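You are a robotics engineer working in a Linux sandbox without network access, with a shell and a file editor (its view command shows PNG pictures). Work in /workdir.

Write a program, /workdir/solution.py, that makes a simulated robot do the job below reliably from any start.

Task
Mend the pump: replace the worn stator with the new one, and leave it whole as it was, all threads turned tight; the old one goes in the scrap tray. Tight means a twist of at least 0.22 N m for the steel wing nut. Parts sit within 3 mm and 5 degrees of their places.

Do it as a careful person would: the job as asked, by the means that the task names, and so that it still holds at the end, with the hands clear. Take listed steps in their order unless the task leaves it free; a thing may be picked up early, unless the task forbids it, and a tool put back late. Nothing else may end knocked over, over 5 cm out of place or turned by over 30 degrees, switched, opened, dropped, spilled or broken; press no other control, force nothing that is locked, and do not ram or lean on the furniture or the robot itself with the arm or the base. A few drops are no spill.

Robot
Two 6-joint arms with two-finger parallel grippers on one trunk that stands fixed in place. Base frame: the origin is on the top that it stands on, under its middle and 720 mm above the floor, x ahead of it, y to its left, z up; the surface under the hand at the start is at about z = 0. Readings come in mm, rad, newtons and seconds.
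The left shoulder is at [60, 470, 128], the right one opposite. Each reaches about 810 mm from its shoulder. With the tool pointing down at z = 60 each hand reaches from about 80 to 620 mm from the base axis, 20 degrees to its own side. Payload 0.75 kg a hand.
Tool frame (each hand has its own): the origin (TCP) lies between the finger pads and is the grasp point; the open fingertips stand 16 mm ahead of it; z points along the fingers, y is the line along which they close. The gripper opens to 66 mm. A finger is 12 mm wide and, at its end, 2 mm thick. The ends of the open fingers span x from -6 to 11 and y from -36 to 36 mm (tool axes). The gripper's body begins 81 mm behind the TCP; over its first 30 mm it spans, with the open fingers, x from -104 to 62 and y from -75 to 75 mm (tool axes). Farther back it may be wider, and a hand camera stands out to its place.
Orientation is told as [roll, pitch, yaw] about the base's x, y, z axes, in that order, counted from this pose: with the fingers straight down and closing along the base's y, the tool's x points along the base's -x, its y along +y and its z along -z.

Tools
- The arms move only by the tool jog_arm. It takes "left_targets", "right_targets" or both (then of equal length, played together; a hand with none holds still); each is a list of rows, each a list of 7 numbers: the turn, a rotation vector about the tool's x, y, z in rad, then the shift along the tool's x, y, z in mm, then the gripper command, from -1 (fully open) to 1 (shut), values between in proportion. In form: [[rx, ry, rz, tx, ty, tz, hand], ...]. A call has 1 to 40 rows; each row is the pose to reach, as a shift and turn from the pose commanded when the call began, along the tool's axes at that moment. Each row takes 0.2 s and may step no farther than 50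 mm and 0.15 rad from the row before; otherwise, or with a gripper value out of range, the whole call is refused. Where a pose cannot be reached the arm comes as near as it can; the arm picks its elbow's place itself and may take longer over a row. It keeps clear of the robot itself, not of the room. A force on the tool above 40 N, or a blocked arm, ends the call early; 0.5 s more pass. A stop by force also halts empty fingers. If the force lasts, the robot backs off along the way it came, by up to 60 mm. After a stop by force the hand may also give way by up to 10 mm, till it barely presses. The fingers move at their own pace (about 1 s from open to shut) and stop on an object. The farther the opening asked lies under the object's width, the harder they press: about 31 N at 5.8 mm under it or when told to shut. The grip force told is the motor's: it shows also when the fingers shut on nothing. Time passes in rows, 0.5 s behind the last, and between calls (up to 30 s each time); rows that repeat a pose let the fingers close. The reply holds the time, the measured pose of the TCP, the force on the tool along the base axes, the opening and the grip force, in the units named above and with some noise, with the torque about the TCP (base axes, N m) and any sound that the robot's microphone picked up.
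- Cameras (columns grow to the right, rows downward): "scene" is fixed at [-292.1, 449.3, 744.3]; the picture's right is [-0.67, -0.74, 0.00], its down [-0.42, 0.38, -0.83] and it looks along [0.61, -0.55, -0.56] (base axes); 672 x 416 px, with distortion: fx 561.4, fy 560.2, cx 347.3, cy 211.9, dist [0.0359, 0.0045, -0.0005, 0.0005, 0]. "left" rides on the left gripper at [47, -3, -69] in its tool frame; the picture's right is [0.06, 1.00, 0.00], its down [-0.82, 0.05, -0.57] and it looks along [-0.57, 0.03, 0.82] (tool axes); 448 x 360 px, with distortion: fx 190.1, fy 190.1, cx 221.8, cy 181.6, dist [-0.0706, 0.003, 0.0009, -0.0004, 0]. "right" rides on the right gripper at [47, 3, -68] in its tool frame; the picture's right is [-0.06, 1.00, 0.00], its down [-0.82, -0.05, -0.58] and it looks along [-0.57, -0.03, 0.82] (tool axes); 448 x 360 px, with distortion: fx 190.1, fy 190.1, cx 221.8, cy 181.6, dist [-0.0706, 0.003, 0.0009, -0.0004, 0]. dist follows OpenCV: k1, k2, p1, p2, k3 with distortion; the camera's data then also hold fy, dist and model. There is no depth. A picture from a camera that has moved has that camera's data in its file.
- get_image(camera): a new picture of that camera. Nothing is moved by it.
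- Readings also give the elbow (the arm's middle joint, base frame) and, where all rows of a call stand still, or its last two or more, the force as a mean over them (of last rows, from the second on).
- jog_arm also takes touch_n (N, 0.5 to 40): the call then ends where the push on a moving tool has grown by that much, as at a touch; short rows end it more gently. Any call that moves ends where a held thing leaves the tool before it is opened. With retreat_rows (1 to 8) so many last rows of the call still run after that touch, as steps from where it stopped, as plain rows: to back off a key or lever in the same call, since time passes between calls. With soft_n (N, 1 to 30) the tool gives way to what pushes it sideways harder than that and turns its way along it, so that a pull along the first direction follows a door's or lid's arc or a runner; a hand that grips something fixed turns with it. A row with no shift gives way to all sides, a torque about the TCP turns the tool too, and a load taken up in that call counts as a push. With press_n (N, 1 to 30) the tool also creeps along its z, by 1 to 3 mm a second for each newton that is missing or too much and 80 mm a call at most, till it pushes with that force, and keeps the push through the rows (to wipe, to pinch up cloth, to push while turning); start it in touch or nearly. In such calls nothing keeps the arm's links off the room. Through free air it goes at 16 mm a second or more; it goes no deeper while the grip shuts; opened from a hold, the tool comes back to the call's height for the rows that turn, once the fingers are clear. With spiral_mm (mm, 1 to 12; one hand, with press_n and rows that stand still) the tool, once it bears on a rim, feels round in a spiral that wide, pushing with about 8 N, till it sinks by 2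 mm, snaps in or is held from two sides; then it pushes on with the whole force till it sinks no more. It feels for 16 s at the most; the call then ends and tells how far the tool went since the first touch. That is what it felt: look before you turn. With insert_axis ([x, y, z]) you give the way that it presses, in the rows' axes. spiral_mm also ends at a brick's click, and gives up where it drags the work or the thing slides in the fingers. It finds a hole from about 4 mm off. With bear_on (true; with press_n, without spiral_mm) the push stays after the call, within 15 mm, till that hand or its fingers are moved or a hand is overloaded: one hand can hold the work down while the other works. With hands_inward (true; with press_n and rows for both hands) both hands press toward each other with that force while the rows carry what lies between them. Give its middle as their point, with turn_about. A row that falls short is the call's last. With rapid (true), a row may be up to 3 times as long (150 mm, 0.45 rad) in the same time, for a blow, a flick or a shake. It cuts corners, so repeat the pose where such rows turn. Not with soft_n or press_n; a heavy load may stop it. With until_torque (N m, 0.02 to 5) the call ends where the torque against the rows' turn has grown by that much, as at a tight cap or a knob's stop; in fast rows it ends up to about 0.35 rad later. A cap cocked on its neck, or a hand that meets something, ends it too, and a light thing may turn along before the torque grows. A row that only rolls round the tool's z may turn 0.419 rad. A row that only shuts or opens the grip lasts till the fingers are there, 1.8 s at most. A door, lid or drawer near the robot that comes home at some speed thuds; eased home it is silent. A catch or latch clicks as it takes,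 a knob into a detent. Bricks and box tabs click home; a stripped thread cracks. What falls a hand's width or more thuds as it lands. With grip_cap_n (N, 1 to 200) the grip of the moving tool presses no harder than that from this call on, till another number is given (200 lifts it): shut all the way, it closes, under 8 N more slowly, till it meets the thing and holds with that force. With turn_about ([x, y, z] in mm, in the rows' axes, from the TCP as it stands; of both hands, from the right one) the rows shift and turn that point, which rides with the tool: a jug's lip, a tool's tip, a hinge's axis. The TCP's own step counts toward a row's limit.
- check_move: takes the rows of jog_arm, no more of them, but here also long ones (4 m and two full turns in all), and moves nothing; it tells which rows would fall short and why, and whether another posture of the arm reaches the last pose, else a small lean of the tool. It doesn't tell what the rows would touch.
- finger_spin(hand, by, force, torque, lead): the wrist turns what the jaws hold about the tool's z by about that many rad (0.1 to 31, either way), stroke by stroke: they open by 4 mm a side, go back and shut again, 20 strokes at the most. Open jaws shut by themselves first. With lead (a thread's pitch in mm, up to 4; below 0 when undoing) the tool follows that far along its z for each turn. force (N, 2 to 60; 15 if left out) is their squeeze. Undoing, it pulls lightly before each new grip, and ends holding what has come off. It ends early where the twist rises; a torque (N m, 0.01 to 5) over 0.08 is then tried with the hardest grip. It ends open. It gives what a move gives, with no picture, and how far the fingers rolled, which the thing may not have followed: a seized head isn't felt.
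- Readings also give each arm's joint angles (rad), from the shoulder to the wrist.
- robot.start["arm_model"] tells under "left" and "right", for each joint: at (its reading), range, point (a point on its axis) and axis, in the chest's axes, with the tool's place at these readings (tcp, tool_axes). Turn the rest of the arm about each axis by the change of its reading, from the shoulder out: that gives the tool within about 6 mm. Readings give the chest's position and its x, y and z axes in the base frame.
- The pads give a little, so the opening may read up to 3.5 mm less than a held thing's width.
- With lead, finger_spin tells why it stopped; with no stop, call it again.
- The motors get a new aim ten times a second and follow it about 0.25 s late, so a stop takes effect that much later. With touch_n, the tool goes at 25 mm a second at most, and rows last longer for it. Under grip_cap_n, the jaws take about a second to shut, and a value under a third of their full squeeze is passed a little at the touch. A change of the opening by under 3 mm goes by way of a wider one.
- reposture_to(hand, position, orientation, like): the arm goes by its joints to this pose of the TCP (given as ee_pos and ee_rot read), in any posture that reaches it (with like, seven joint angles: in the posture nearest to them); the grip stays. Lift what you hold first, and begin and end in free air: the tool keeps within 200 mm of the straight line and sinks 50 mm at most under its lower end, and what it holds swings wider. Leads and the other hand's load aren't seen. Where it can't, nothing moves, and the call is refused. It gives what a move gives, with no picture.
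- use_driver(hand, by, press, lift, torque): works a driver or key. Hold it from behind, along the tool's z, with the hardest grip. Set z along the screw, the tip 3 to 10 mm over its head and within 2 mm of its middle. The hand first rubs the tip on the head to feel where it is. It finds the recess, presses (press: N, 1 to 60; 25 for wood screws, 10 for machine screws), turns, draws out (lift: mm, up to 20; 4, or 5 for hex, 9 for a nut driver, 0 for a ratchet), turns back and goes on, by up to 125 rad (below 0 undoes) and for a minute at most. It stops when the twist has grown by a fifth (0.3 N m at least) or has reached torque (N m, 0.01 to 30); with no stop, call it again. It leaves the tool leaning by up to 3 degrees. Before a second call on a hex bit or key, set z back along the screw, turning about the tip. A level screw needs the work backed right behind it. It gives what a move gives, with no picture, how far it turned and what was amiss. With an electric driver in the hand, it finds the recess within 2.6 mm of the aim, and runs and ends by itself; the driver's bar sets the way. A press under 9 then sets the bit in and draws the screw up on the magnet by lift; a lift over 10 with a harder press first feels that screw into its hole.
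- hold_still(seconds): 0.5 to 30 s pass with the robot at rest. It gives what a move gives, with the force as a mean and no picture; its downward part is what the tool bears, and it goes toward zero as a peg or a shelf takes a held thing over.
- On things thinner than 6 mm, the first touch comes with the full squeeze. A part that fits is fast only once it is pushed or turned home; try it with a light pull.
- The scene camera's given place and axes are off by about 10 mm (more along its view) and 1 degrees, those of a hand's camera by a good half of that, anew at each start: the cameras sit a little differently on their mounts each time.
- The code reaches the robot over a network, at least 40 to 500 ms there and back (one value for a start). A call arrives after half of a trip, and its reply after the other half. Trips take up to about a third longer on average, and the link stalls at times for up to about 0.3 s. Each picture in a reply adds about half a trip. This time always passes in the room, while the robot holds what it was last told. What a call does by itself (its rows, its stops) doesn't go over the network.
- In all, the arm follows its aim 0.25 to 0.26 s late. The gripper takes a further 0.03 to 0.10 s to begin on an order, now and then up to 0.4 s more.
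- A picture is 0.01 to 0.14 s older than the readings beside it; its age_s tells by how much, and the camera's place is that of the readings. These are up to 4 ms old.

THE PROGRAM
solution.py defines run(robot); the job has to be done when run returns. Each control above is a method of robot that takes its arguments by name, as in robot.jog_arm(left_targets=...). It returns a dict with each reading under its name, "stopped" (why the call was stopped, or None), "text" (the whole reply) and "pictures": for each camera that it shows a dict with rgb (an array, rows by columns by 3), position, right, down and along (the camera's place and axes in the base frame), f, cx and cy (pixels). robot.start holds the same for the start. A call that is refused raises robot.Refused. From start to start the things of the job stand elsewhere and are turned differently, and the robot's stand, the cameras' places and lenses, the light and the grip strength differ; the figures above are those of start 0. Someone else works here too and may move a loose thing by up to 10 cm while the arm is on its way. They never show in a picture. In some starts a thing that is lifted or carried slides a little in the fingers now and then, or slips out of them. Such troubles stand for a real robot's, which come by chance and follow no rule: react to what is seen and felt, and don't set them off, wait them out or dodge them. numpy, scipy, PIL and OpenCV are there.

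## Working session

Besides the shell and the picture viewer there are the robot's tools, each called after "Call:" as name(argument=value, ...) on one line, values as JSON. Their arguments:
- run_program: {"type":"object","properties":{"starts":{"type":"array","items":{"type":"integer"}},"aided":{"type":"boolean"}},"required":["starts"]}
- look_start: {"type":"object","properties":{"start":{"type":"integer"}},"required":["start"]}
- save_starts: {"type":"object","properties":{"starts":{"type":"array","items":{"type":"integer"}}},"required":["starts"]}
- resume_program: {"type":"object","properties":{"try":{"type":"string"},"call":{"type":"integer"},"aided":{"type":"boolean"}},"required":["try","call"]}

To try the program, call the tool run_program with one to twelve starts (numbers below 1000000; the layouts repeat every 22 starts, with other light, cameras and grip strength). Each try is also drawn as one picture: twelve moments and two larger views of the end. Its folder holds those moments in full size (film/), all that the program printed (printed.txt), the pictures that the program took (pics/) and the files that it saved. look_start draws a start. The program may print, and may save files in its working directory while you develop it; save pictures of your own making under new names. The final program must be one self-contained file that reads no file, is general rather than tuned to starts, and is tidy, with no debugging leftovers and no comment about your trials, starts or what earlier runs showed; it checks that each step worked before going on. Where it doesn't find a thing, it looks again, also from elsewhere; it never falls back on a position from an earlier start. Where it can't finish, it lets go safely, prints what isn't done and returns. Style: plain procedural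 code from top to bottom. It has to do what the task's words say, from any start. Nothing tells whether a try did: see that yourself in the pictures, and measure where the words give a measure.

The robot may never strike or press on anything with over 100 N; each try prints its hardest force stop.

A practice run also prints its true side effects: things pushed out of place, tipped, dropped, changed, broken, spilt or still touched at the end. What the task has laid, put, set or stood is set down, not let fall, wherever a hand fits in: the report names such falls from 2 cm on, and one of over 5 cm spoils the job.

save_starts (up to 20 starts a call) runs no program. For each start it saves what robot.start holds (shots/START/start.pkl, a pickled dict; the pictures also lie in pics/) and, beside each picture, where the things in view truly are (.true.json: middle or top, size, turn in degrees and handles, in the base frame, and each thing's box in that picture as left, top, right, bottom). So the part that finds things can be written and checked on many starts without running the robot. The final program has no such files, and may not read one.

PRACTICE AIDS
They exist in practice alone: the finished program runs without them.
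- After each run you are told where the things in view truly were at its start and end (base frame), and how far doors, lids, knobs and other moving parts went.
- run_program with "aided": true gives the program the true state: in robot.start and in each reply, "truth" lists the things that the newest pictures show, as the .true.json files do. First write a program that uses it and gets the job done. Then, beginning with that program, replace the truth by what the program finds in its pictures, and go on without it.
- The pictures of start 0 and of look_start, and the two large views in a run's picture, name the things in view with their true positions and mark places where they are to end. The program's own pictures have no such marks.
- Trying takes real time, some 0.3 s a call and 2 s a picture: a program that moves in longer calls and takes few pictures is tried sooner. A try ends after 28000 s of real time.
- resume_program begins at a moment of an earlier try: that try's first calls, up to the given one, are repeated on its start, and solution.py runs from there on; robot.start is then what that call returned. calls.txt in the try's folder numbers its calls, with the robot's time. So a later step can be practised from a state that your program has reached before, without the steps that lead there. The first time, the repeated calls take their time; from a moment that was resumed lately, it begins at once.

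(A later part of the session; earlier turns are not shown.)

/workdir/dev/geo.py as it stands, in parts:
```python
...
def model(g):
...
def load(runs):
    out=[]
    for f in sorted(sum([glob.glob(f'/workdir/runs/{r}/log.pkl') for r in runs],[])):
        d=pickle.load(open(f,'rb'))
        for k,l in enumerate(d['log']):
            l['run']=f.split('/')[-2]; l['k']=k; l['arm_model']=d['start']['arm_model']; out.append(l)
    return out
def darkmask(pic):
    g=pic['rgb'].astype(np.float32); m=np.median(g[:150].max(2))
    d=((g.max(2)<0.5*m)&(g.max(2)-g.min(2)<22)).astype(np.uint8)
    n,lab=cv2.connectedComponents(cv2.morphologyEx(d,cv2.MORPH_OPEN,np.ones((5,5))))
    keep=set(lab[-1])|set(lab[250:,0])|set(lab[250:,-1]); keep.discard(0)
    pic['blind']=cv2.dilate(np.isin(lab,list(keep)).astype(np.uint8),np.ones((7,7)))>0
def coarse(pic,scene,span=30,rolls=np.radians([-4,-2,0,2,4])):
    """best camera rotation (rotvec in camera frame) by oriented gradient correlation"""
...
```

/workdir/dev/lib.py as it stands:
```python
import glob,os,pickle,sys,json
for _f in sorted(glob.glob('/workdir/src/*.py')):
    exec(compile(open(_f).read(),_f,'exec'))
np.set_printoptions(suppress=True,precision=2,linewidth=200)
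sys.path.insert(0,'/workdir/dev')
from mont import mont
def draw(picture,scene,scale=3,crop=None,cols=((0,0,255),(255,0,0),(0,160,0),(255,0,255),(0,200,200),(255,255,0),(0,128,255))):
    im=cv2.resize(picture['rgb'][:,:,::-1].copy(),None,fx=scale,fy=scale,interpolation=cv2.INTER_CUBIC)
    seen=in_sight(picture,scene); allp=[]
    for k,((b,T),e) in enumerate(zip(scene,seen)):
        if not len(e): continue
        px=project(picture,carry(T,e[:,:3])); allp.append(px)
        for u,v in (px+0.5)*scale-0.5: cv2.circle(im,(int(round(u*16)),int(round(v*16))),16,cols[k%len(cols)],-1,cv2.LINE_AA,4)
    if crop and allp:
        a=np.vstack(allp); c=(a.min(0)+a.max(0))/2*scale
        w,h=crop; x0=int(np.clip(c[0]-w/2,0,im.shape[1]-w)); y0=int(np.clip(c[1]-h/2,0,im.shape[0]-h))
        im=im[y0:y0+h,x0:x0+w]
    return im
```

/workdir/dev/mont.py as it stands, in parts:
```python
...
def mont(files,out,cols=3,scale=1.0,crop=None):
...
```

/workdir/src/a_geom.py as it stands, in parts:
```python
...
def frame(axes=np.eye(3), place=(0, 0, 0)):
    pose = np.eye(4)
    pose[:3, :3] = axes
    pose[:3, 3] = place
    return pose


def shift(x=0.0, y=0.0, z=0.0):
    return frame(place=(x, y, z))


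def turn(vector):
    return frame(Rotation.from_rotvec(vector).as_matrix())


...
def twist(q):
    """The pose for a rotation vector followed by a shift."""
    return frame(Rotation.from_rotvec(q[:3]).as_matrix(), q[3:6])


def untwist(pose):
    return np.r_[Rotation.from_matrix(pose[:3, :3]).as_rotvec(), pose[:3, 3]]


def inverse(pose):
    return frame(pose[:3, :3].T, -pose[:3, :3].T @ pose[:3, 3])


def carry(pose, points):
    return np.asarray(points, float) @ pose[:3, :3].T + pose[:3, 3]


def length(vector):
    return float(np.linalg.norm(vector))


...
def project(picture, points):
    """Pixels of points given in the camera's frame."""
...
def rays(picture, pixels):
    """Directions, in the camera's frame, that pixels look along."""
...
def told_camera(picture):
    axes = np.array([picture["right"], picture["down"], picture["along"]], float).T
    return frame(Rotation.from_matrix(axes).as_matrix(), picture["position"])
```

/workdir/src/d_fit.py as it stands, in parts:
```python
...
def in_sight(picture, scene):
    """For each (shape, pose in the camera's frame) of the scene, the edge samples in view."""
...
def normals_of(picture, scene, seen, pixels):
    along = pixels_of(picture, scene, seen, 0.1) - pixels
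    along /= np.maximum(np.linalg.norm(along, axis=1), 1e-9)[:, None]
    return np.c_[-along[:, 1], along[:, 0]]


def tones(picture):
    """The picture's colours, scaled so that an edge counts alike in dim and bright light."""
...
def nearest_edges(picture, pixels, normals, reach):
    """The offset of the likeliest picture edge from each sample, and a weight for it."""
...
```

View /tmp/a.png

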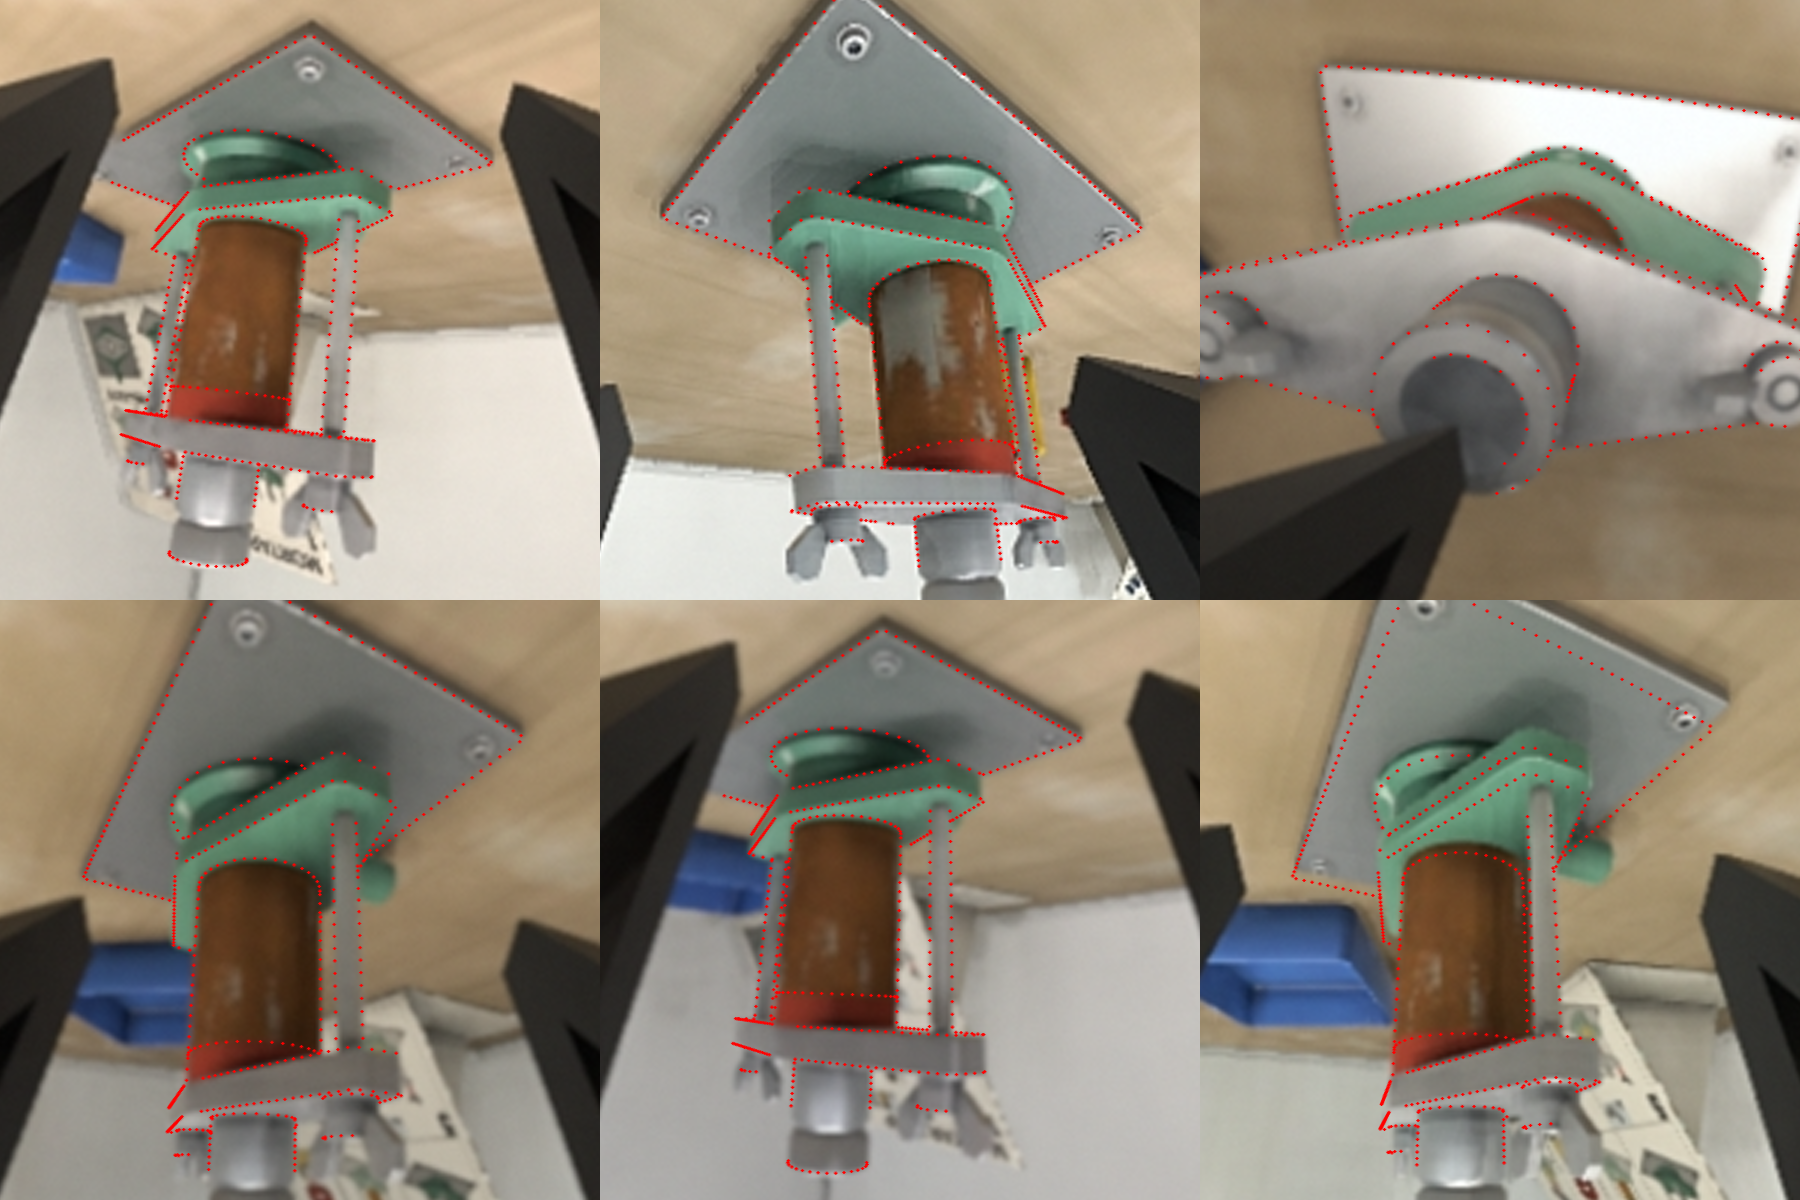

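```bash
cd /workdir; cat > /tmp/ba2.py <<'EOF'
exec(open('/workdir/dev/geo.py').read())
G=pickle.load(open('/workdir/dev/G.pkl','rb'))
runs=sys.argv[2:]
L=[l for l in load(runs) if l['k']%26>=5]
m=model(G); last=None; out=[]
for l in L:
    pic=l['pic']; darkmask(pic); C=told_camera(pic); T=inverse(C)@shift(*l['P'])
    best=None
    starts=[np.zeros(6)] if l['k']%26==5 else [last,np.zeros(6)]
    starts+=[np.r_[0,0,0,0,0,8],np.r_[0,0,0,0,0,-8],np.r_[0,0,0,10,0,0],np.r_[0,0,0,-10,0,0],np.r_[0,0,0,0,10,0],np.r_[0,0,0,0,-10,0]]
    for s0 in starts:
        T0=twist(s0)@T
        sc,w=coarse(pic,[(m,T0)]); T0=turn(w)@T0
        q,s=fit([pic],lambda q:[[(m,twist(q)@T0)]],[.05]*3+[10]*3,reaches=(5,4,3,2,1.5,1,1))
        if best is None or s[0][1]>best[0]: best=(s[0][1],twist(q)@T0)
        if best[0]>0.68: break
    l['T']=best[1]; l['s']=best[0]
    if best[0]>0.6 or last is None: last=untwist(best[1]@inverse(T))
    out.append({k:v for k,v in l.items() if k!='pic'}|{'told':C})
pickle.dump(out,open(sys.argv[1],'wb'))
print([round(l['s'],2) for l in L if l['s']<0.68])
EOF
export OMP_NUM_THREADS=1 OPENBLAS_NUM_THREADS=1
python3 /tmp/ba2.py /tmp/pa.pkl 005_start0 005_start2 005_start3 & python3 /tmp/ba2.py /tmp/pb.pkl 005_start4 005_start5 005_start9; wait
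python3 -c "
import pickle
pickle.dump(pickle.load(open('/tmp/pa.pkl','rb'))+pickle.load(open('/tmp/pb.pkl','rb')),open('/workdir/dev/poses005.pkl','wb'))"
cat > dev/arm.py <<'EOF'
exec(open('/workdir/dev/geo.py').read())
J=[0,1,3,4,5,6]
def read_pose(r,h): return frame(Rotation.from_euler('xyz',r[h+'_ee_rot']).as_matrix()@DOWN,r[h+'_ee_pos'])
def fk(am,q,full=False):
    T=shift(0,0,128); ax=[];pt=[]
    for j in J:
        a=np.array(am['axis'][j]);p=np.array(am['point'][j]); a=a/length(a)
        ax.append(T[:3,:3]@a); pt.append(carry(T,p))
        T=T@shift(*p)@turn(a*(q[j]-am['at'][j]))@shift(*-p)
    T=T@frame(Rotation.from_matrix(np.array(am['tool_axes']).T).as_matrix(),am['tcp'])
    return (T,np.array(ax),np.array(pt)) if full else T
EOF
python3 - <<'EOF'
exec(open('/workdir/dev/arm.py').read())
L=pickle.load(open('/workdir/dev/poses005.pkl','rb'))
for run,h in (('005_start5','left'),('005_start3','right')):
  for l in L:
    if l['run']==run and l['hand']==h:
        r=l['reply']; E=read_pose(r,h); F=fk(l['arm_model'][h],r[h+'_joint angles'])
        C=shift(*l['P'])@inverse(l['T']); M=inverse(E)@l['told']; Et=C@inverse(M)
        print(l['k'],round(l['s'],2),np.round(r[h+'_joint angles'],2)[J],'fk',F[:3,3]-E[:3,3],'true-read',Et[:3,3]-E[:3,3],np.degrees(untwist(Et@inverse(E))[:3]),'mount',M[:3,3])
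EOF
```

```text
[]
[0.68, 0.67, 0.67]
5 0.85 [1.08 0.36 1.12 0.   1.66 1.08] fk [-0.26 -0.07 -0.12] true-read [-4.59  5.97  1.98] [-1.33  3.79 -0.05] mount [ 47.36  -2.89 -67.52]
6 0.88 [ 1.08  0.36  1.12 -0.    1.66  0.39] fk [-0.17 -0.06  0.08] true-read [-2.06  7.61  1.8 ] [-1.22  3.64 -0.05] mount [ 47.36  -2.98 -67.62]
7 0.81 [ 1.08  0.37  1.11 -0.    1.66 -0.31] fk [ 0.31  0.26 -0.5 ] true-read [1.29 7.57 1.12] [-1.37  3.48  0.06] mount [ 47.29  -3.24 -67.42]
8 0.82 [ 1.08  0.37  1.11 -0.    1.66 -1.01] fk [-0.29 -0.03 -0.4 ] true-read [3.71 5.05 0.88] [-1.39  3.42 -0.07] mount [ 47.02  -3.35 -67.52]
9 0.81 [ 1.08  0.37  1.11 -0.    1.67 -1.71] fk [-0.13 -0.32 -0.4 ] true-read [3.62 2.15 1.15] [-1.56  3.35 -0.1 ] mount [ 46.63  -2.64 -67.69]
10 0.81 [ 1.08  0.37  1.11 -0.    1.67 -1.02] fk [ 0.1  -0.45  0.2 ] true-read [3.74 5.17 0.99] [-1.45  3.43  0.01] mount [ 46.62  -3.19 -67.66]
11 0.83 [ 1.08  0.37  1.11 -0.    1.67 -0.32] fk [ 0.04  0.06 -0.  ] true-read [1.41 7.6  1.06] [-1.33  3.46 -0.  ] mount [ 47.28  -3.53 -67.42]
12 0.87 [ 1.08  0.37  1.11 -0.    1.67  0.38] fk [0.05 0.22 0.1 ] true-read [-1.94  7.95  1.77] [-1.3   3.62 -0.01] mount [ 47.46  -3.12 -67.61]
13 0.85 [ 1.08  0.37  1.11 -0.    1.66  1.08] fk [0.02 0.22 0.1 ] true-read [-4.52  5.96  2.01] [-1.28  3.78 -0.01] mount [ 47.68  -2.9  -67.45]
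14 0.81 [ 1.08  0.37  1.11 -0.    1.67  1.77] fk [-0.01  0.45  0.2 ] true-read [-5.66  2.66  2.91] [-1.35  3.71  0.  ] mount [ 47.72  -2.26 -67.55]
15 0.83 [1.11 0.49 0.92 0.   1.74 1.12] fk [-0.43  0.02  0.21] true-read [-4.2   6.33  2.34] [-1.15  3.7  -0.26] mount [ 47.43  -2.64 -67.61]
16 0.79 [ 1.22  0.23  1.37 -0.18  1.26  0.56] fk [0.08 0.39 0.65] true-read [-0.65  9.42 -2.9 ] [-0.52  3.72  0.61] mount [ 47.66  -2.84 -67.7 ]
17 0.81 [ 1.12  0.15  1.48  0.    1.   -0.01] fk [-0.48 -0.15 -0.17] true-read [ 2.94  8.77 -1.82] [-1.05  3.29  0.75] mount [ 47.79  -3.08 -67.62]
18 0.81 [ 0.92  0.01  1.71  0.22  1.16 -0.71] fk [ 0.14  0.11 -0.39] true-read [2.7  4.35 2.15] [-1.77  2.93  1.  ] mount [ 47.44  -3.15 -67.44]
19 0.84 [ 1.14 -0.27  2.29 -0.02  0.43  0.01] fk [ 0.49 -0.04  0.66] true-read [ 6.56  9.88 -2.64] [-0.68  3.    2.16] mount [ 47.63  -3.3  -68.13]
20 0.83 [ 1.5  -0.28  2.34 -0.9   0.63  1.34] fk [0.19 0.29 0.33] true-read [ 6.34 13.97 -7.32] [0.85 2.95 2.88] mount [ 47.91  -2.84 -68.08]
21 0.84 [ 1.36 -0.2   2.41 -0.53  0.5   0.9 ] fk [-0.15  0.01 -0.08] true-read [ 4.28 12.65 -3.56] [0.39 2.75 3.11] mount [ 47.93  -3.11 -67.59]
22 0.84 [ 1.35  0.15  1.75 -0.01  1.25  0.82] fk [-0.21  0.43  0.1 ] true-read [-2.47  8.76  1.32] [-0.12  3.72  1.5 ] mount [ 47.52  -3.03 -67.67]
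23 0.81 [ 1.35  0.11  1.49 -0.01  1.56  0.82] fk [-0.12  0.28  0.18] true-read [-2.88  8.01  0.99] [-0.17  3.99  0.37] mount [ 47.56  -2.88 -67.55]
24 0.84 [ 0.89  0.26  1.25 -0.    1.63 -0.86] fk [-0.24 -0.17  0.24] true-read [1.76 4.97 1.01] [-2.04  3.05  0.21] mount [ 47.06  -3.38 -67.61]
25 0.8 [ 0.68  0.11  1.81  0.35  1.08 -1.21] fk [-0.29 -0.24  0.42] true-read [4.4  3.72 3.56] [-2.71  2.04  2.04] mount [ 46.85  -3.24 -67.78]
31 0.82 [ 1.08  0.36  1.12 -0.    1.66  1.08] fk [ 0.21 -0.24  0.43] true-read [-5.2   2.77 11.02] [0.11 0.04 0.35] mount [ 48.03   3.22 -68.33]
32 0.85 [ 1.08  0.37  1.11 -0.    1.67  0.39] fk [-0.36  0.02  0.04] true-read [-6.33 -3.07 11.05] [0.2  0.45 0.33] mount [ 47.36   3.8  -68.22]
33 0.79 [ 1.08  0.37  1.11 -0.    1.67 -0.3 ] fk [-0.11 -0.24 -0.15] true-read [-3.82 -8.13 11.11] [0.01 0.59 0.37] mount [ 46.98   3.75 -68.52]
34 0.77 [ 1.08  0.37  1.11 -0.01  1.67 -1.01] fk [ 0.15 -0.59 -0.04] true-read [  1.37 -10.87  11.33] [-0.19  0.65  0.26] mount [ 46.34   3.4  -68.38]
35 0.81 [ 1.08  0.37  1.1  -0.01  1.67 -1.71] fk [ 0.37 -0.27 -0.47] true-read [ 6.93 -7.98 12.08] [-0.71  0.57  0.18] mount [ 46.4    2.81 -68.2 ]
36 0.76 [ 1.08  0.37  1.1  -0.01  1.66 -1.02] fk [ 0.25  0.11 -0.47] true-read [  1.46 -10.89  11.28] [-0.17  0.63  0.24] mount [ 46.2    3.43 -68.13]
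37 0.81 [ 1.08  0.37  1.1  -0.    1.67 -0.32] fk [ 0.38  0.24 -0.17] true-read [-3.98 -8.15 11.26] [0.01 0.59 0.34] mount [ 46.59   3.47 -68.44]
38 0.87 [ 1.08  0.37  1.1  -0.    1.67  0.38] fk [ 0.01 -0.06 -0.27] true-read [-6.11 -3.01 11.2 ] [0.17 0.44 0.37] mount [ 47.37   3.68 -68.4 ]
39 0.82 [ 1.08  0.37  1.1  -0.01  1.67  1.08] fk [ 0.3  -0.33  0.23] true-read [-5.42  2.73 11.08] [0.05 0.09 0.29] mount [ 47.88   3.41 -68.37]
40 0.78 [ 1.08  0.37  1.1  -0.    1.67  1.77] fk [-0.04 -0.38  0.22] true-read [-1.58  5.67 11.96] [ 0.11 -0.34  0.41] mount [ 47.82   2.74 -68.25]
41 0.82 [ 1.11  0.5   0.91 -0.    1.74  1.12] fk [ 0.35 -0.01 -0.19] true-read [-5.36  2.93 11.38] [0.05 0.02 0.32] mount [ 47.9    3.35 -68.23]
42 0.78 [ 1.22  0.23  1.36 -0.18  1.26  0.56] fk [-0.47 -0.2  -0.74] true-read [-8.27 -4.65  8.03] [-0.06  0.36  0.36] mount [ 47.55   3.8  -68.48]
43 0.82 [ 1.12  0.15  1.47 -0.    1.   -0.01] fk [ 0.19  0.36 -0.24] true-read [ -6.81 -10.1    5.59] [-0.04  0.32  0.63] mount [ 47.06   3.74 -68.07]
44 0.76 [ 0.92  0.01  1.7   0.22  1.17 -0.72] fk [-0.14  0.13  0.12] true-read [ -2.69 -11.84   7.54] [0.   0.65 0.64] mount [ 46.88   3.84 -68.4 ]
45 0.8 [ 1.13 -0.27  2.29  0.    0.43 -0.01] fk [-0.07 -0.22 -0.18] true-read [ -7.29 -10.21   4.39] [-0.21  0.32  0.62] mount [ 47.45   3.76 -68.32]
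46 0.81 [ 1.5  -0.28  2.33 -0.9   0.65  1.33] fk [0.06 0.15 0.28] true-read [-8.99 -6.88  3.86] [ 0.04 -0.17  0.22] mount [ 47.16   3.68 -68.3 ]
47 0.8 [ 1.35 -0.2   2.4  -0.51  0.51  0.87] fk [ 0.05 -0.41  0.04] true-read [-6.98 -7.76  7.31] [-0.2   0.49  0.79] mount [ 47.27   3.74 -68.7 ]
48 0.82 [ 1.35  0.15  1.75 -0.01  1.25  0.82] fk [-0.07 -0.33  0.29] true-read [-5.45 -1.59 11.68] [0.05 0.21 0.56] mount [ 47.69   3.48 -68.47]
49 0.82 [ 1.35  0.11  1.49 -0.01  1.57  0.82] fk [-0.31  0.19 -0.09] true-read [-5.26 -0.91 11.71] [-0.03  0.28  0.4 ] mount [ 47.5    3.52 -68.2 ]
50 0.86 [ 0.89  0.26  1.25 -0.    1.64 -0.86] fk [-0.06  0.44  0.08] true-read [-2.56 -9.68 11.01] [-0.14  0.6   0.14] mount [ 46.25   3.36 -68.57]
51 0.8 [ 0.68  0.11  1.81  0.35  1.08 -1.21] fk [-0.34  0.12 -0.22] true-read [ -3.45 -10.83   7.84] [-0.26  0.34  0.22] mount [ 46.22   3.5  -68.09]
```

```bash
cd /workdir; cat > /tmp/arm1.py <<'EOF'
exec(open('/workdir/dev/arm.py').read())
from scipy.optimize import least_squares
L=pickle.load(open('/workdir/dev/poses005.pkl','rb'))
def prep(l):
    r=l['reply'];h=l['hand']; E=read_pose(r,h); F,ax,pt=fk(l['arm_model'][h],r[h+'_joint angles'],True)
    l['E']=E; l['ax']=ax; l['pt']=pt; l['C']=shift(*l['P'])@inverse(l['T'])
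    # gravity torque with crude masses (kg at points)
    ms=[(0.8,(pt[1]+pt[2])/2,1),(0.4,(pt[2]+pt[3])/2,2),(0.4,(pt[3]+pt[4])/2,3),(0.9,E[:3,3]-E[:3,2]*125,5)]
    l['tau']=np.array([sum(np.cross(p-pt[j],[0,0,-9.81*m])@ax[j]/1000 for m,p,k in ms if k>=j) for j in range(6)])
for l in L: prep(l)
def pred(l,d,M,b=np.zeros(3)):
    T=np.eye(4)
    for j in range(6): T=T@shift(*l['pt'][j])@turn(l['ax'][j]*d[j])@shift(*-l['pt'][j])
    return shift(*b)@T@l['told']@twist(M)
for mode in ('off','off+comp','off+comp+base'):
  print(mode)
  for run in sorted({l['run'] for l in L}):
    for h in ('left','right'):
        S=[l for l in L if l['run']==run and l['hand']==h]
        sig=np.r_[[.03]*6,[.015]*3,[5]*3,[.01 if 'comp' in mode else 1e-9]*6,[3 if 'base' in mode else 1e-9]*3]
        def res(x,raw=False):
            x=x*sig; o=[]
            for l in S:
                C=pred(l,x[:6]+x[12:18]*l['tau'],x[6:12],x[18:21]); K=inverse(l['told'])@l['E']
                o.append(untwist(inverse(C@K)@l['C']@K))
            o=np.array(o)
            if raw: return o
            return np.r_[(o/np.r_[[.002]*3,[.3]*3]).ravel(),x/sig]
        s=least_squares(res,np.zeros(21)); o=res(s.x,True); x=s.x*sig
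        print(run[4:],h[0],'rms',np.degrees(o[:,:3]).std(0),o[:,3:].std(0),'d',np.degrees(x[:6]).round(1),'M',np.degrees(x[6:9]).round(1),x[9:12].round(1),*(['c',np.degrees(x[13:17]),x[18:].round(1)] if mode!='off' else []))
print(S[0]['tau'],S[15]['tau'])
EOF
python3 /tmp/arm1.py
```

```text
off
start0 l rms [0.18 0.23 0.1 ] [0.83 1.22 1.18] d [-0.3 -1.1  0.5  2.2 -1.3  1.3] M [ 0.2 -0.2 -0.1] [-0.8  0.2 -0.5]
start0 r rms [0.32 0.13 0.09] [0.73 0.98 0.94] d [-1.   0.6 -0.9  0.6  2.3  1.3] M [-0.8 -0.2  0.9] [-4.2  2.1 10.8]
start2 l rms [0.17 0.19 0.16] [0.51 0.6  0.42] d [-0.   0.  -0.2 -0.2  0.5 -0.2] M [-0.1  0.2  0.4] [-2.4 -0.3  7.3]
start2 r rms [0.22 0.17 0.16] [0.61 0.77 0.49] d [ 0.9  0.5 -0.3 -2.1  0.3 -0.8] M [ 0.5 -0.3 -0.2] [ 3.1  2.9 -6.1]
start3 l rms [0.23 0.18 0.11] [0.6  0.46 0.72] d [-0.3 -0.3  0.1  0.3  0.2 -1.6] M [ 0.3 -0.8  0.2] [-6.  -0.5  1.3]
start3 r rms [0.19 0.14 0.12] [0.58 0.62 0.51] d [-0.3 -0.  -0.1  0.   0.5 -0.3] M [-0.1  0.6  0. ] [  3.    0.2 -12.5]
start4 l rms [0.2  0.2  0.12] [0.58 1.32 0.95] d [-0.4  0.9 -0.9 -0.4  2.3 -2.8] M [ 0.1  0.1 -0.2] [ 9.   4.3 15.5]
start4 r rms [0.1  0.12 0.1 ] [0.63 0.54 0.53] d [ 0.3  0.6 -1.2 -1.3  1.5  2. ] M [-0.7 -0.3  0.3] [ 7.5  0.9 14.8]
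start5 l rms [0.17 0.09 0.1 ] [0.43 0.62 0.42] d [-1.8 -0.4  0.3  3.9  0.5 -1.2] M [ 0.1 -0.   0.2] [ 3.6 -2.4 -2.1]
start5 r rms [0.11 0.13 0.12] [0.5  0.62 0.35] d [-0.1 -0.1  0.2 -0.1  0.  -4. ] M [-0.3  0.9 -0.4] [ 3.4 -0.4  3.4]
start9 l rms [0.34 0.11 0.12] [0.72 1.64 0.74] d [ 3.2 -0.2  0.2 -5.4 -3.7  4.4] M [ 0.1  0.7 -0.4] [-0.8 -1.8  6.7]
start9 r rms [0.22 0.13 0.16] [0.55 0.46 0.64] d [ 0.1 -0.2  0.5  0.6 -0.8  4.3] M [ 0.1 -0.9  0.6] [-2.3 -9.  -9.6]
off+comp
start0 l rms [0.13 0.24 0.11] [0.71 1.09 0.71] d [-0.3 -1.8 -0.8  2.2 -1.4  1.1] M [ 0.2 -0.1 -0.1] [-0.9  0.3 -0.6] c [ 0.09  0.35  0.18 -0.74] [0. 0. 0.]
start0 r rms [0.34 0.11 0.12] [0.68 1.01 0.57] d [-1.   1.1 -1.1  0.6  2.3  1.3] M [-0.9 -0.2  1. ] [-4.3  2.2 10.7] c [-0.07  0.04 -0.55  0.01] [0. 0. 0.]
start2 l rms [0.17 0.2  0.15] [0.45 0.55 0.33] d [-0.  -0.3 -0.5 -0.1  0.4 -0.2] M [-0.   0.3  0.4] [-2.5 -0.5  7.5] c [ 0.03  0.07 -0.1   0.41] [0. 0. 0.]
start2 r rms [0.22 0.17 0.13] [0.57 0.76 0.48] d [ 0.9  0.7 -0.4 -2.1  0.3 -0.8] M [ 0.5 -0.4 -0.2] [ 3.2  2.9 -6.2] c [-0.02  0.03 -0.81  0.17] [0. 0. 0.]
start3 l rms [0.22 0.21 0.11] [0.55 0.46 0.63] d [-0.3 -0.6 -0.3  0.3  0.1 -1.6] M [ 0.3 -0.7  0.2] [-6.1 -0.5  1.3] c [ 0.04  0.1  -0.06  0.06] [0. 0. 0.]
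start3 r rms [0.18 0.16 0.12] [0.51 0.62 0.47] d [-0.3 -0.2 -0.4  0.   0.4 -0.3] M [-0.   0.6  0.1] [  3.    0.2 -12.5] c [ 0.02  0.08 -0.44  0.08] [0. 0. 0.]
start4 l rms [0.23 0.16 0.11] [0.53 1.33 0.67] d [-0.4  1.4 -0.6 -0.4  2.4 -2.9] M [ 0.1  0.2 -0.3] [ 9.   4.2 15.5] c [-0.06 -0.09 -0.44  0.53] [0. 0. 0.]
start4 r rms [0.11 0.13 0.1 ] [0.54 0.54 0.51] d [ 0.3  0.7 -1.5 -1.3  1.5  2. ] M [-0.7 -0.3  0.3] [ 7.4  0.9 14.9] c [-0.01  0.07 -0.17  0.43] [0. 0. 0.]
start5 l rms [0.17 0.11 0.09] [0.38 0.62 0.36] d [-1.8 -0.5  0.3  3.9  0.5 -1.2] M [ 0.2 -0.   0.2] [ 3.6 -2.5 -2.1] c [ 0.03  0.02 -0.15 -0.01] [0. 0. 0.]
start5 r rms [0.12 0.15 0.11] [0.46 0.59 0.34] d [-0.1 -0.1  0.1 -0.1 -0.  -3.9] M [-0.3  0.9 -0.4] [ 3.4 -0.4  3.4] c [ 0.01  0.03 -0.55  0.16] [0. 0. 0.]
start9 l rms [0.37 0.15 0.11] [0.67 1.59 0.42] d [ 3.2 -0.5 -0.6 -5.4 -3.7  4.4] M [ 0.2  0.7 -0.4] [-0.8 -1.6  6.4] c [ 0.04  0.25 -0.33 -0.63] [0. 0. 0.]
start9 r rms [0.22 0.17 0.16] [0.48 0.45 0.49] d [ 0.  -0.5  0.6  0.6 -0.9  4.4] M [ 0.2 -0.9  0.6] [-2.4 -9.  -9.6] c [ 0.04 -0.   -0.41  0.14] [0. 0. 0.]
off+comp+base
start0 l rms [0.21 0.18 0.11] [0.63 0.62 0.75] d [-0.7 -0.8 -1.1  2.3 -1.6  0.7] M [ 0.2 -0.2 -0.2] [-0.5 -0.   0.3] c [ 0.03  0.33  0.02 -0.3 ] [-4.4  1.5  3.2]
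start0 r rms [0.15 0.13 0.07] [0.46 0.31 0.42] d [-0.4 -0.1 -0.7  0.6  2.   1.9] M [-0.9 -0.2  0.9] [-3.6  0.3 12.2] c [ 0.    0.21  0.17 -0.12] [6.5 1.3 2.5]
start2 l rms [0.18 0.16 0.15] [0.48 0.41 0.28] d [-0.  -0.3 -0.2 -0.1  0.1 -0.3] M [-0.1  0.3  0.3] [-2.6 -2.4  9.8] c [0.03 0.1  0.49 0.79] [ 0.  -0.1  4.7]
start2 r rms [0.22 0.17 0.13] [0.49 0.66 0.44] d [ 0.8  0.   0.1 -2.1 -0.1 -0.8] M [ 0.5 -0.3 -0.2] [ 3.1  1.5 -4.8] c [ 0.02  0.11 -0.11  0.43] [0.3 2.4 3.4]
start3 l rms [0.15 0.15 0.11] [0.56 0.4  0.57] d [-0.  -0.4 -0.5  0.4 -0.3 -1.4] M [ 0.2 -0.7  0.2] [-6.4 -2.5  3.8] c [0.01 0.24 0.35 0.44] [1.7 1.3 5.8]
start3 r rms [0.14 0.15 0.12] [0.49 0.47 0.43] d [-0.1 -0.5 -0.3  0.   0.1 -0.4] M [-0.1  0.4  0.2] [  3.5  -1.5 -10.6] c [0.03 0.19 0.14 0.28] [1.8 0.5 3.9]
start4 l rms [0.16 0.14 0.12] [0.47 0.52 0.57] d [ 0.3  0.5 -0.  -0.5  2.2 -1.8] M [ 0.1 -0.1  0.1] [ 8.6  2.1 17.5] c [-0.01 -0.07  0.21  0.63] [6.6 0.2 2.7]
start4 r rms [0.1  0.15 0.09] [0.45 0.36 0.48] d [ 0.2 -0.2 -1.  -1.3  1.4  2.1] M [-0.7 -0.2  0.2] [ 7.4  0.4 15.1] c [0.05 0.09 0.27 0.38] [1.1 2.5 0.5]
start5 l rms [0.1  0.08 0.07] [0.42 0.24 0.32] d [-1.3 -0.3 -0.   3.9  0.3 -0.7] M [0.1 0.  0.3] [ 3.  -3.5 -0.9] c [ 0.    0.14 -0.06  0.1 ] [3.6 2.3 3. ]
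start5 r rms [0.09 0.12 0.11] [0.44 0.34 0.26] d [-0.1 -0.7  0.4 -0.1 -0.4 -3.8] M [-0.3  0.9 -0.5] [ 3.4 -2.3  5.5] c [0.04 0.13 0.18 0.42] [1.  1.5 4.3]
start9 l rms [0.13 0.1  0.07] [0.36 0.26 0.3 ] d [ 1.7 -0.5  0.1 -5.3 -4.1  3.1] M [ 0.1  0.5 -0.4] [ 0.9 -2.2  7.6] c [0.04 0.11 0.4  0.15] [-11.8  -4.8   2.7]
start9 r rms [0.19 0.12 0.14] [0.53 0.42 0.41] d [-0.2 -0.4  0.7  0.7 -1.3  4.2] M [ 0.1 -0.9  0.6] [ -2.7 -10.8  -7.3] c [0.03 0.07 0.18 0.56] [-1.9  1.   4.9]
[ 0.    7.36  4.   -0.   -0.   -0.  ] [ 0.    3.36  3.91  0.27  0.11 -0.  ]
```

```bash
cd /workdir; cat > /tmp/intr.py <<'EOF'
exec(open('/workdir/dev/arm.py').read())
G=pickle.load(open('/workdir/dev/G.pkl','rb'))
PS={(l['run'],l['k']):l for l in pickle.load(open('/workdir/dev/poses005.pkl','rb'))}
L=[l for l in load(['005_start*']) if l['k']%26>=5]
m=model(G)
for l in L: l['T']=PS[l['run'],l['k']]['T']; darkmask(l['pic'])
for run in sorted({l['run'] for l in L})[:4]:
  for h in ('left','right'):
    S=[l for l in L if l['run']==run and l['hand']==h]; x=np.zeros(4)
    def K(p,x):
        d=dict(p); d['f']=190.1+x[0]; d['fy']=190.1+x[0]; d['cx']=221.8+x[1]; d['cy']=181.6+x[2]; d['dist']=p['dist']+[x[3]/100,0,0,0,0]; return d
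    for l in S: tones(l['pic']); l['e']=in_sight(l['pic'],[(m,l['T'])])[0]
    for it in range(6):
        H=np.eye(4)*1e-3;b=np.zeros(4);keep=[]
        for l in S:
            pic=K(l['pic'],x);T=l['T'];e=l['e']
            P=lambda T,p=pic:project(p,carry(T,e[:,:3])); px=P(T); nr=normals_of(pic,[(m,T)],[e],px); off,w=nearest_edges(pic,px,nr,1.0)
            D=lambda p,h:((p-px)*nr).sum(1)/h
            Jg=np.array([D(P(T,K(l['pic'],x+np.eye(4)[i]*.01)),.01) for i in range(4)]).T
            Jp=np.array([D(P(T@twist(np.eye(6)[i]*hh)),hh) for i,hh in enumerate([1e-5]*3+[1e-3]*3)]).T
            w=w/(1+(off/0.7)**2)**2
            Hi=np.linalg.inv((Jp.T*w)@Jp); Hgp=(Jg.T*w)@Jp; bp=(Jp.T*w)@off
            H+=(Jg.T*w)@Jg-Hgp@Hi@Hgp.T; b+=(Jg.T*w)@off-Hgp@Hi@bp; keep.append((Hi,Hgp,bp))
        dg=np.linalg.solve(H,b); x+=dg
        for l,k in zip(S,keep): l['T']=l['T']@twist(k[0]@(k[2]-k[1].T@dg))
    print(run,h,x,np.sqrt(np.diag(np.linalg.inv(H)))*0.4)
L=[l for l in load(['005_start2','005_start4']) if l['k'] in (0,2,4)]
g=lambda a:(255*(a[:,:,::-1]/255.)**0.55).astype(np.uint8)
mont([g(l['pic']['rgb'])[110:] for l in L],'/tmp/a.png',3,1.45)
EOF
python3 /tmp/intr.py
```

```text
005_start0 left [-0.97 -1.43  0.98 -0.3 ] [0.21 0.26 0.24 0.06]
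005_start0 right [-0.34 -1.38 -0.72 -0.21] [0.18 0.25 0.19 0.04]
005_start2 left [ 0.   -1.75  0.74 -0.07] [0.2  0.27 0.23 0.06]
005_start2 right [-0.72 -1.14 -0.76 -0.16] [0.2  0.27 0.21 0.06]
005_start3 left [-1.24 -1.75  1.4  -0.06] [0.22 0.28 0.24 0.07]
005_start3 right [-1.33 -1.01  0.17 -0.12] [0.22 0.28 0.23 0.07]
005_start4 left [-0.32 -0.72  0.   -0.17] [0.19 0.25 0.19 0.04]
005_start4 right [-0.03 -0.8  -0.19 -0.04] [0.18 0.24 0.2  0.04]
```

View /tmp/a.png

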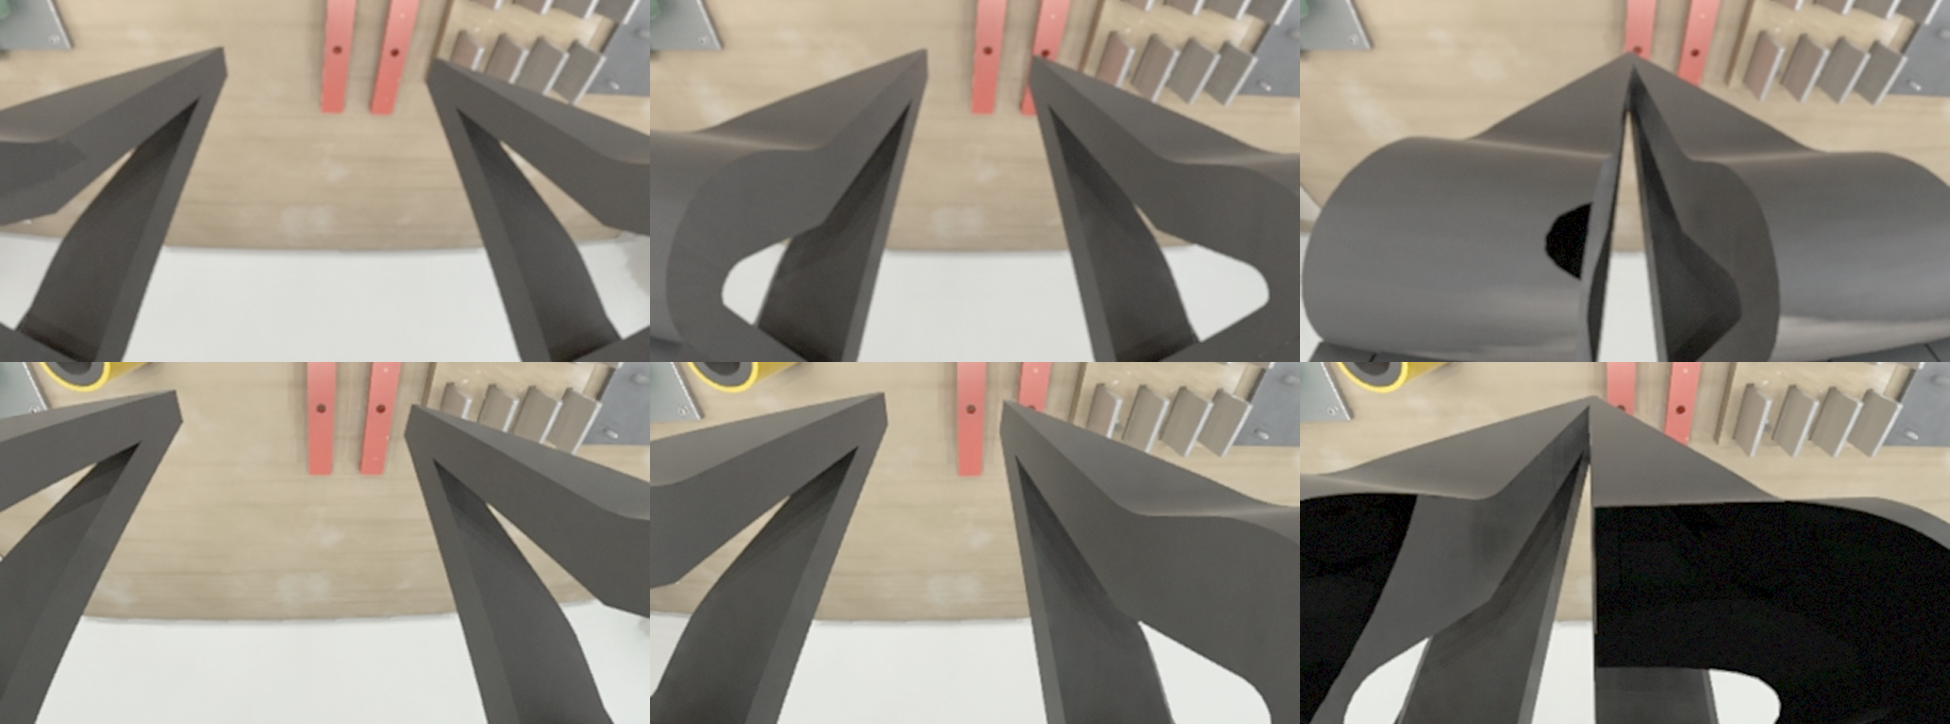

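```bash
cd /workdir; cat > /tmp/fing.py <<'EOF'
exec(open('/tmp/arm1.py').read().split("for mode in")[0])
MO={}
for run in sorted({l['run'] for l in L}):
    for h in ('left','right'):
        S=[l for l in L if l['run']==run and l['hand']==h]
        sig=np.r_[[.03]*6,[.015]*3,[8]*3,[.003]*6,[5]*3]
        def res(x):
            x=x*sig; o=[]
            for l in S:
                C=pred(l,x[:6]+x[12:18]*l['tau'],x[6:12],x[18:21]); K=inverse(l['told'])@l['E']
                o.append(untwist(inverse(C@K)@l['C']@K))
            return np.r_[(np.array(o)/np.r_[[.002]*3,[.3]*3]).ravel(),x/sig]
        x=least_squares(res,np.zeros(21)).x*sig
        m0=np.mean([untwist(inverse(l['E'])@l['told']) for l in S[:10]],axis=0)
        MO[run,h]=twist(m0)@twist(x[6:12])
        print(run,h,m0,MO[run,h][:3,3])
pickle.dump(MO,open('/workdir/dev/MO.pkl','wb'))
l=load(['005_start2'])[0]; pic=l['pic']; M=MO['005_start2','left']; op=l['reply']['left_opening']
def ray(u,v): return M[:3,:3]@rays(pic,[[u/1.45,v/1.45+110]])[0]
cl=M[:3,3]*[1,-1,1]-[0,op/2,0]; cr=M[:3,3]-[0,op/2,0]
def tri(a,b):
    da=ray(*a)*[1,-1,1]; db=ray(*b); t=np.linalg.lstsq(np.c_[da,-db],cr-cl,rcond=None)[0]; return (cl+da*t[0]+cr+db*t[1])/2
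def lin(a1,a2,b1,b2):
    n=np.cross(ray(*a1),ray(*a2))*[-1,1,-1]
    return [cr+ray(*b)*((cl-cr)@n)/(ray(*b)@n) for b in (b1,b2)]
print(tri((222,47),(433,58)),tri((227,76),(427,84)))
print('c',lin((227,76),(126,361),(427,84),(524,361)))
print('a',lin((222,47),(0,106),(433,58),(650,135)))
print('d',lin((142,144),(62,208),(497,137),(606,225)))
print('e',lin((135,150),(62,243),(497,137),(575,255)))
EOF
python3 /tmp/fing.py
```

```text
005_start0 left [ -0.49  -0.46   1.46  47.42  -2.95 -67.15] [ 47.23  -3.46 -66.66]
005_start0 right [ -0.47  -0.5    1.57  47.63   2.72 -68.3 ] [ 40.54  -1.34 -58.43]
005_start2 left [ -0.49  -0.46   1.46  46.86  -2.99 -67.54] [ 43.06  -5.39 -58.71]
005_start2 right [ -0.47  -0.5    1.57  46.82   2.67 -68.29] [ 48.17   5.83 -73.23]
005_start3 left [ -0.49  -0.46   1.46  47.08  -2.52 -67.3 ] [ 46.54  -8.97 -63.  ]
005_start3 right [ -0.47  -0.5    1.57  47.1    3.37 -68.32] [ 54.18   7.32 -76.39]
005_start4 left [ -0.49  -0.46   1.46  47.23  -2.78 -67.7 ] [ 35.94   6.54 -54.9 ]
005_start4 right [ -0.47  -0.5    1.57  47.38   2.98 -68.22] [ 37.95   9.85 -56.34]
005_start5 left [ -0.49  -0.46   1.46  47.24  -3.01 -67.55] [ 50.8   -0.23 -66.27]
005_start5 right [ -0.47  -0.5    1.57  47.1    2.63 -68.26] [ 45.64   6.01 -62.65]
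005_start9 left [ -0.49  -0.46   1.46  47.16  -3.09 -67.67] [ 44.64  -2.02 -60.42]
005_start9 right [ -0.47  -0.5    1.57  47.3    2.59 -68.36] [ 60.46   0.66 -68.48]
[ 5.13  2.25 25.19] [-0.77 -0.9  17.12]
c [array([ 0.18, -1.52, 16.04]), array([-15.81,   0.62, -49.98])]
a [array([ 6.23,  1.1 , 22.85]), array([ 16.29,  24.47, -25.7 ])]
d [array([  9.09,  -0.93, -19.09]), array([ 11.23,   4.24, -40.1 ])]
e [array([ 0.61,  8.43, -9.19]), array([-15.73,  24.66, -31.59])]
```

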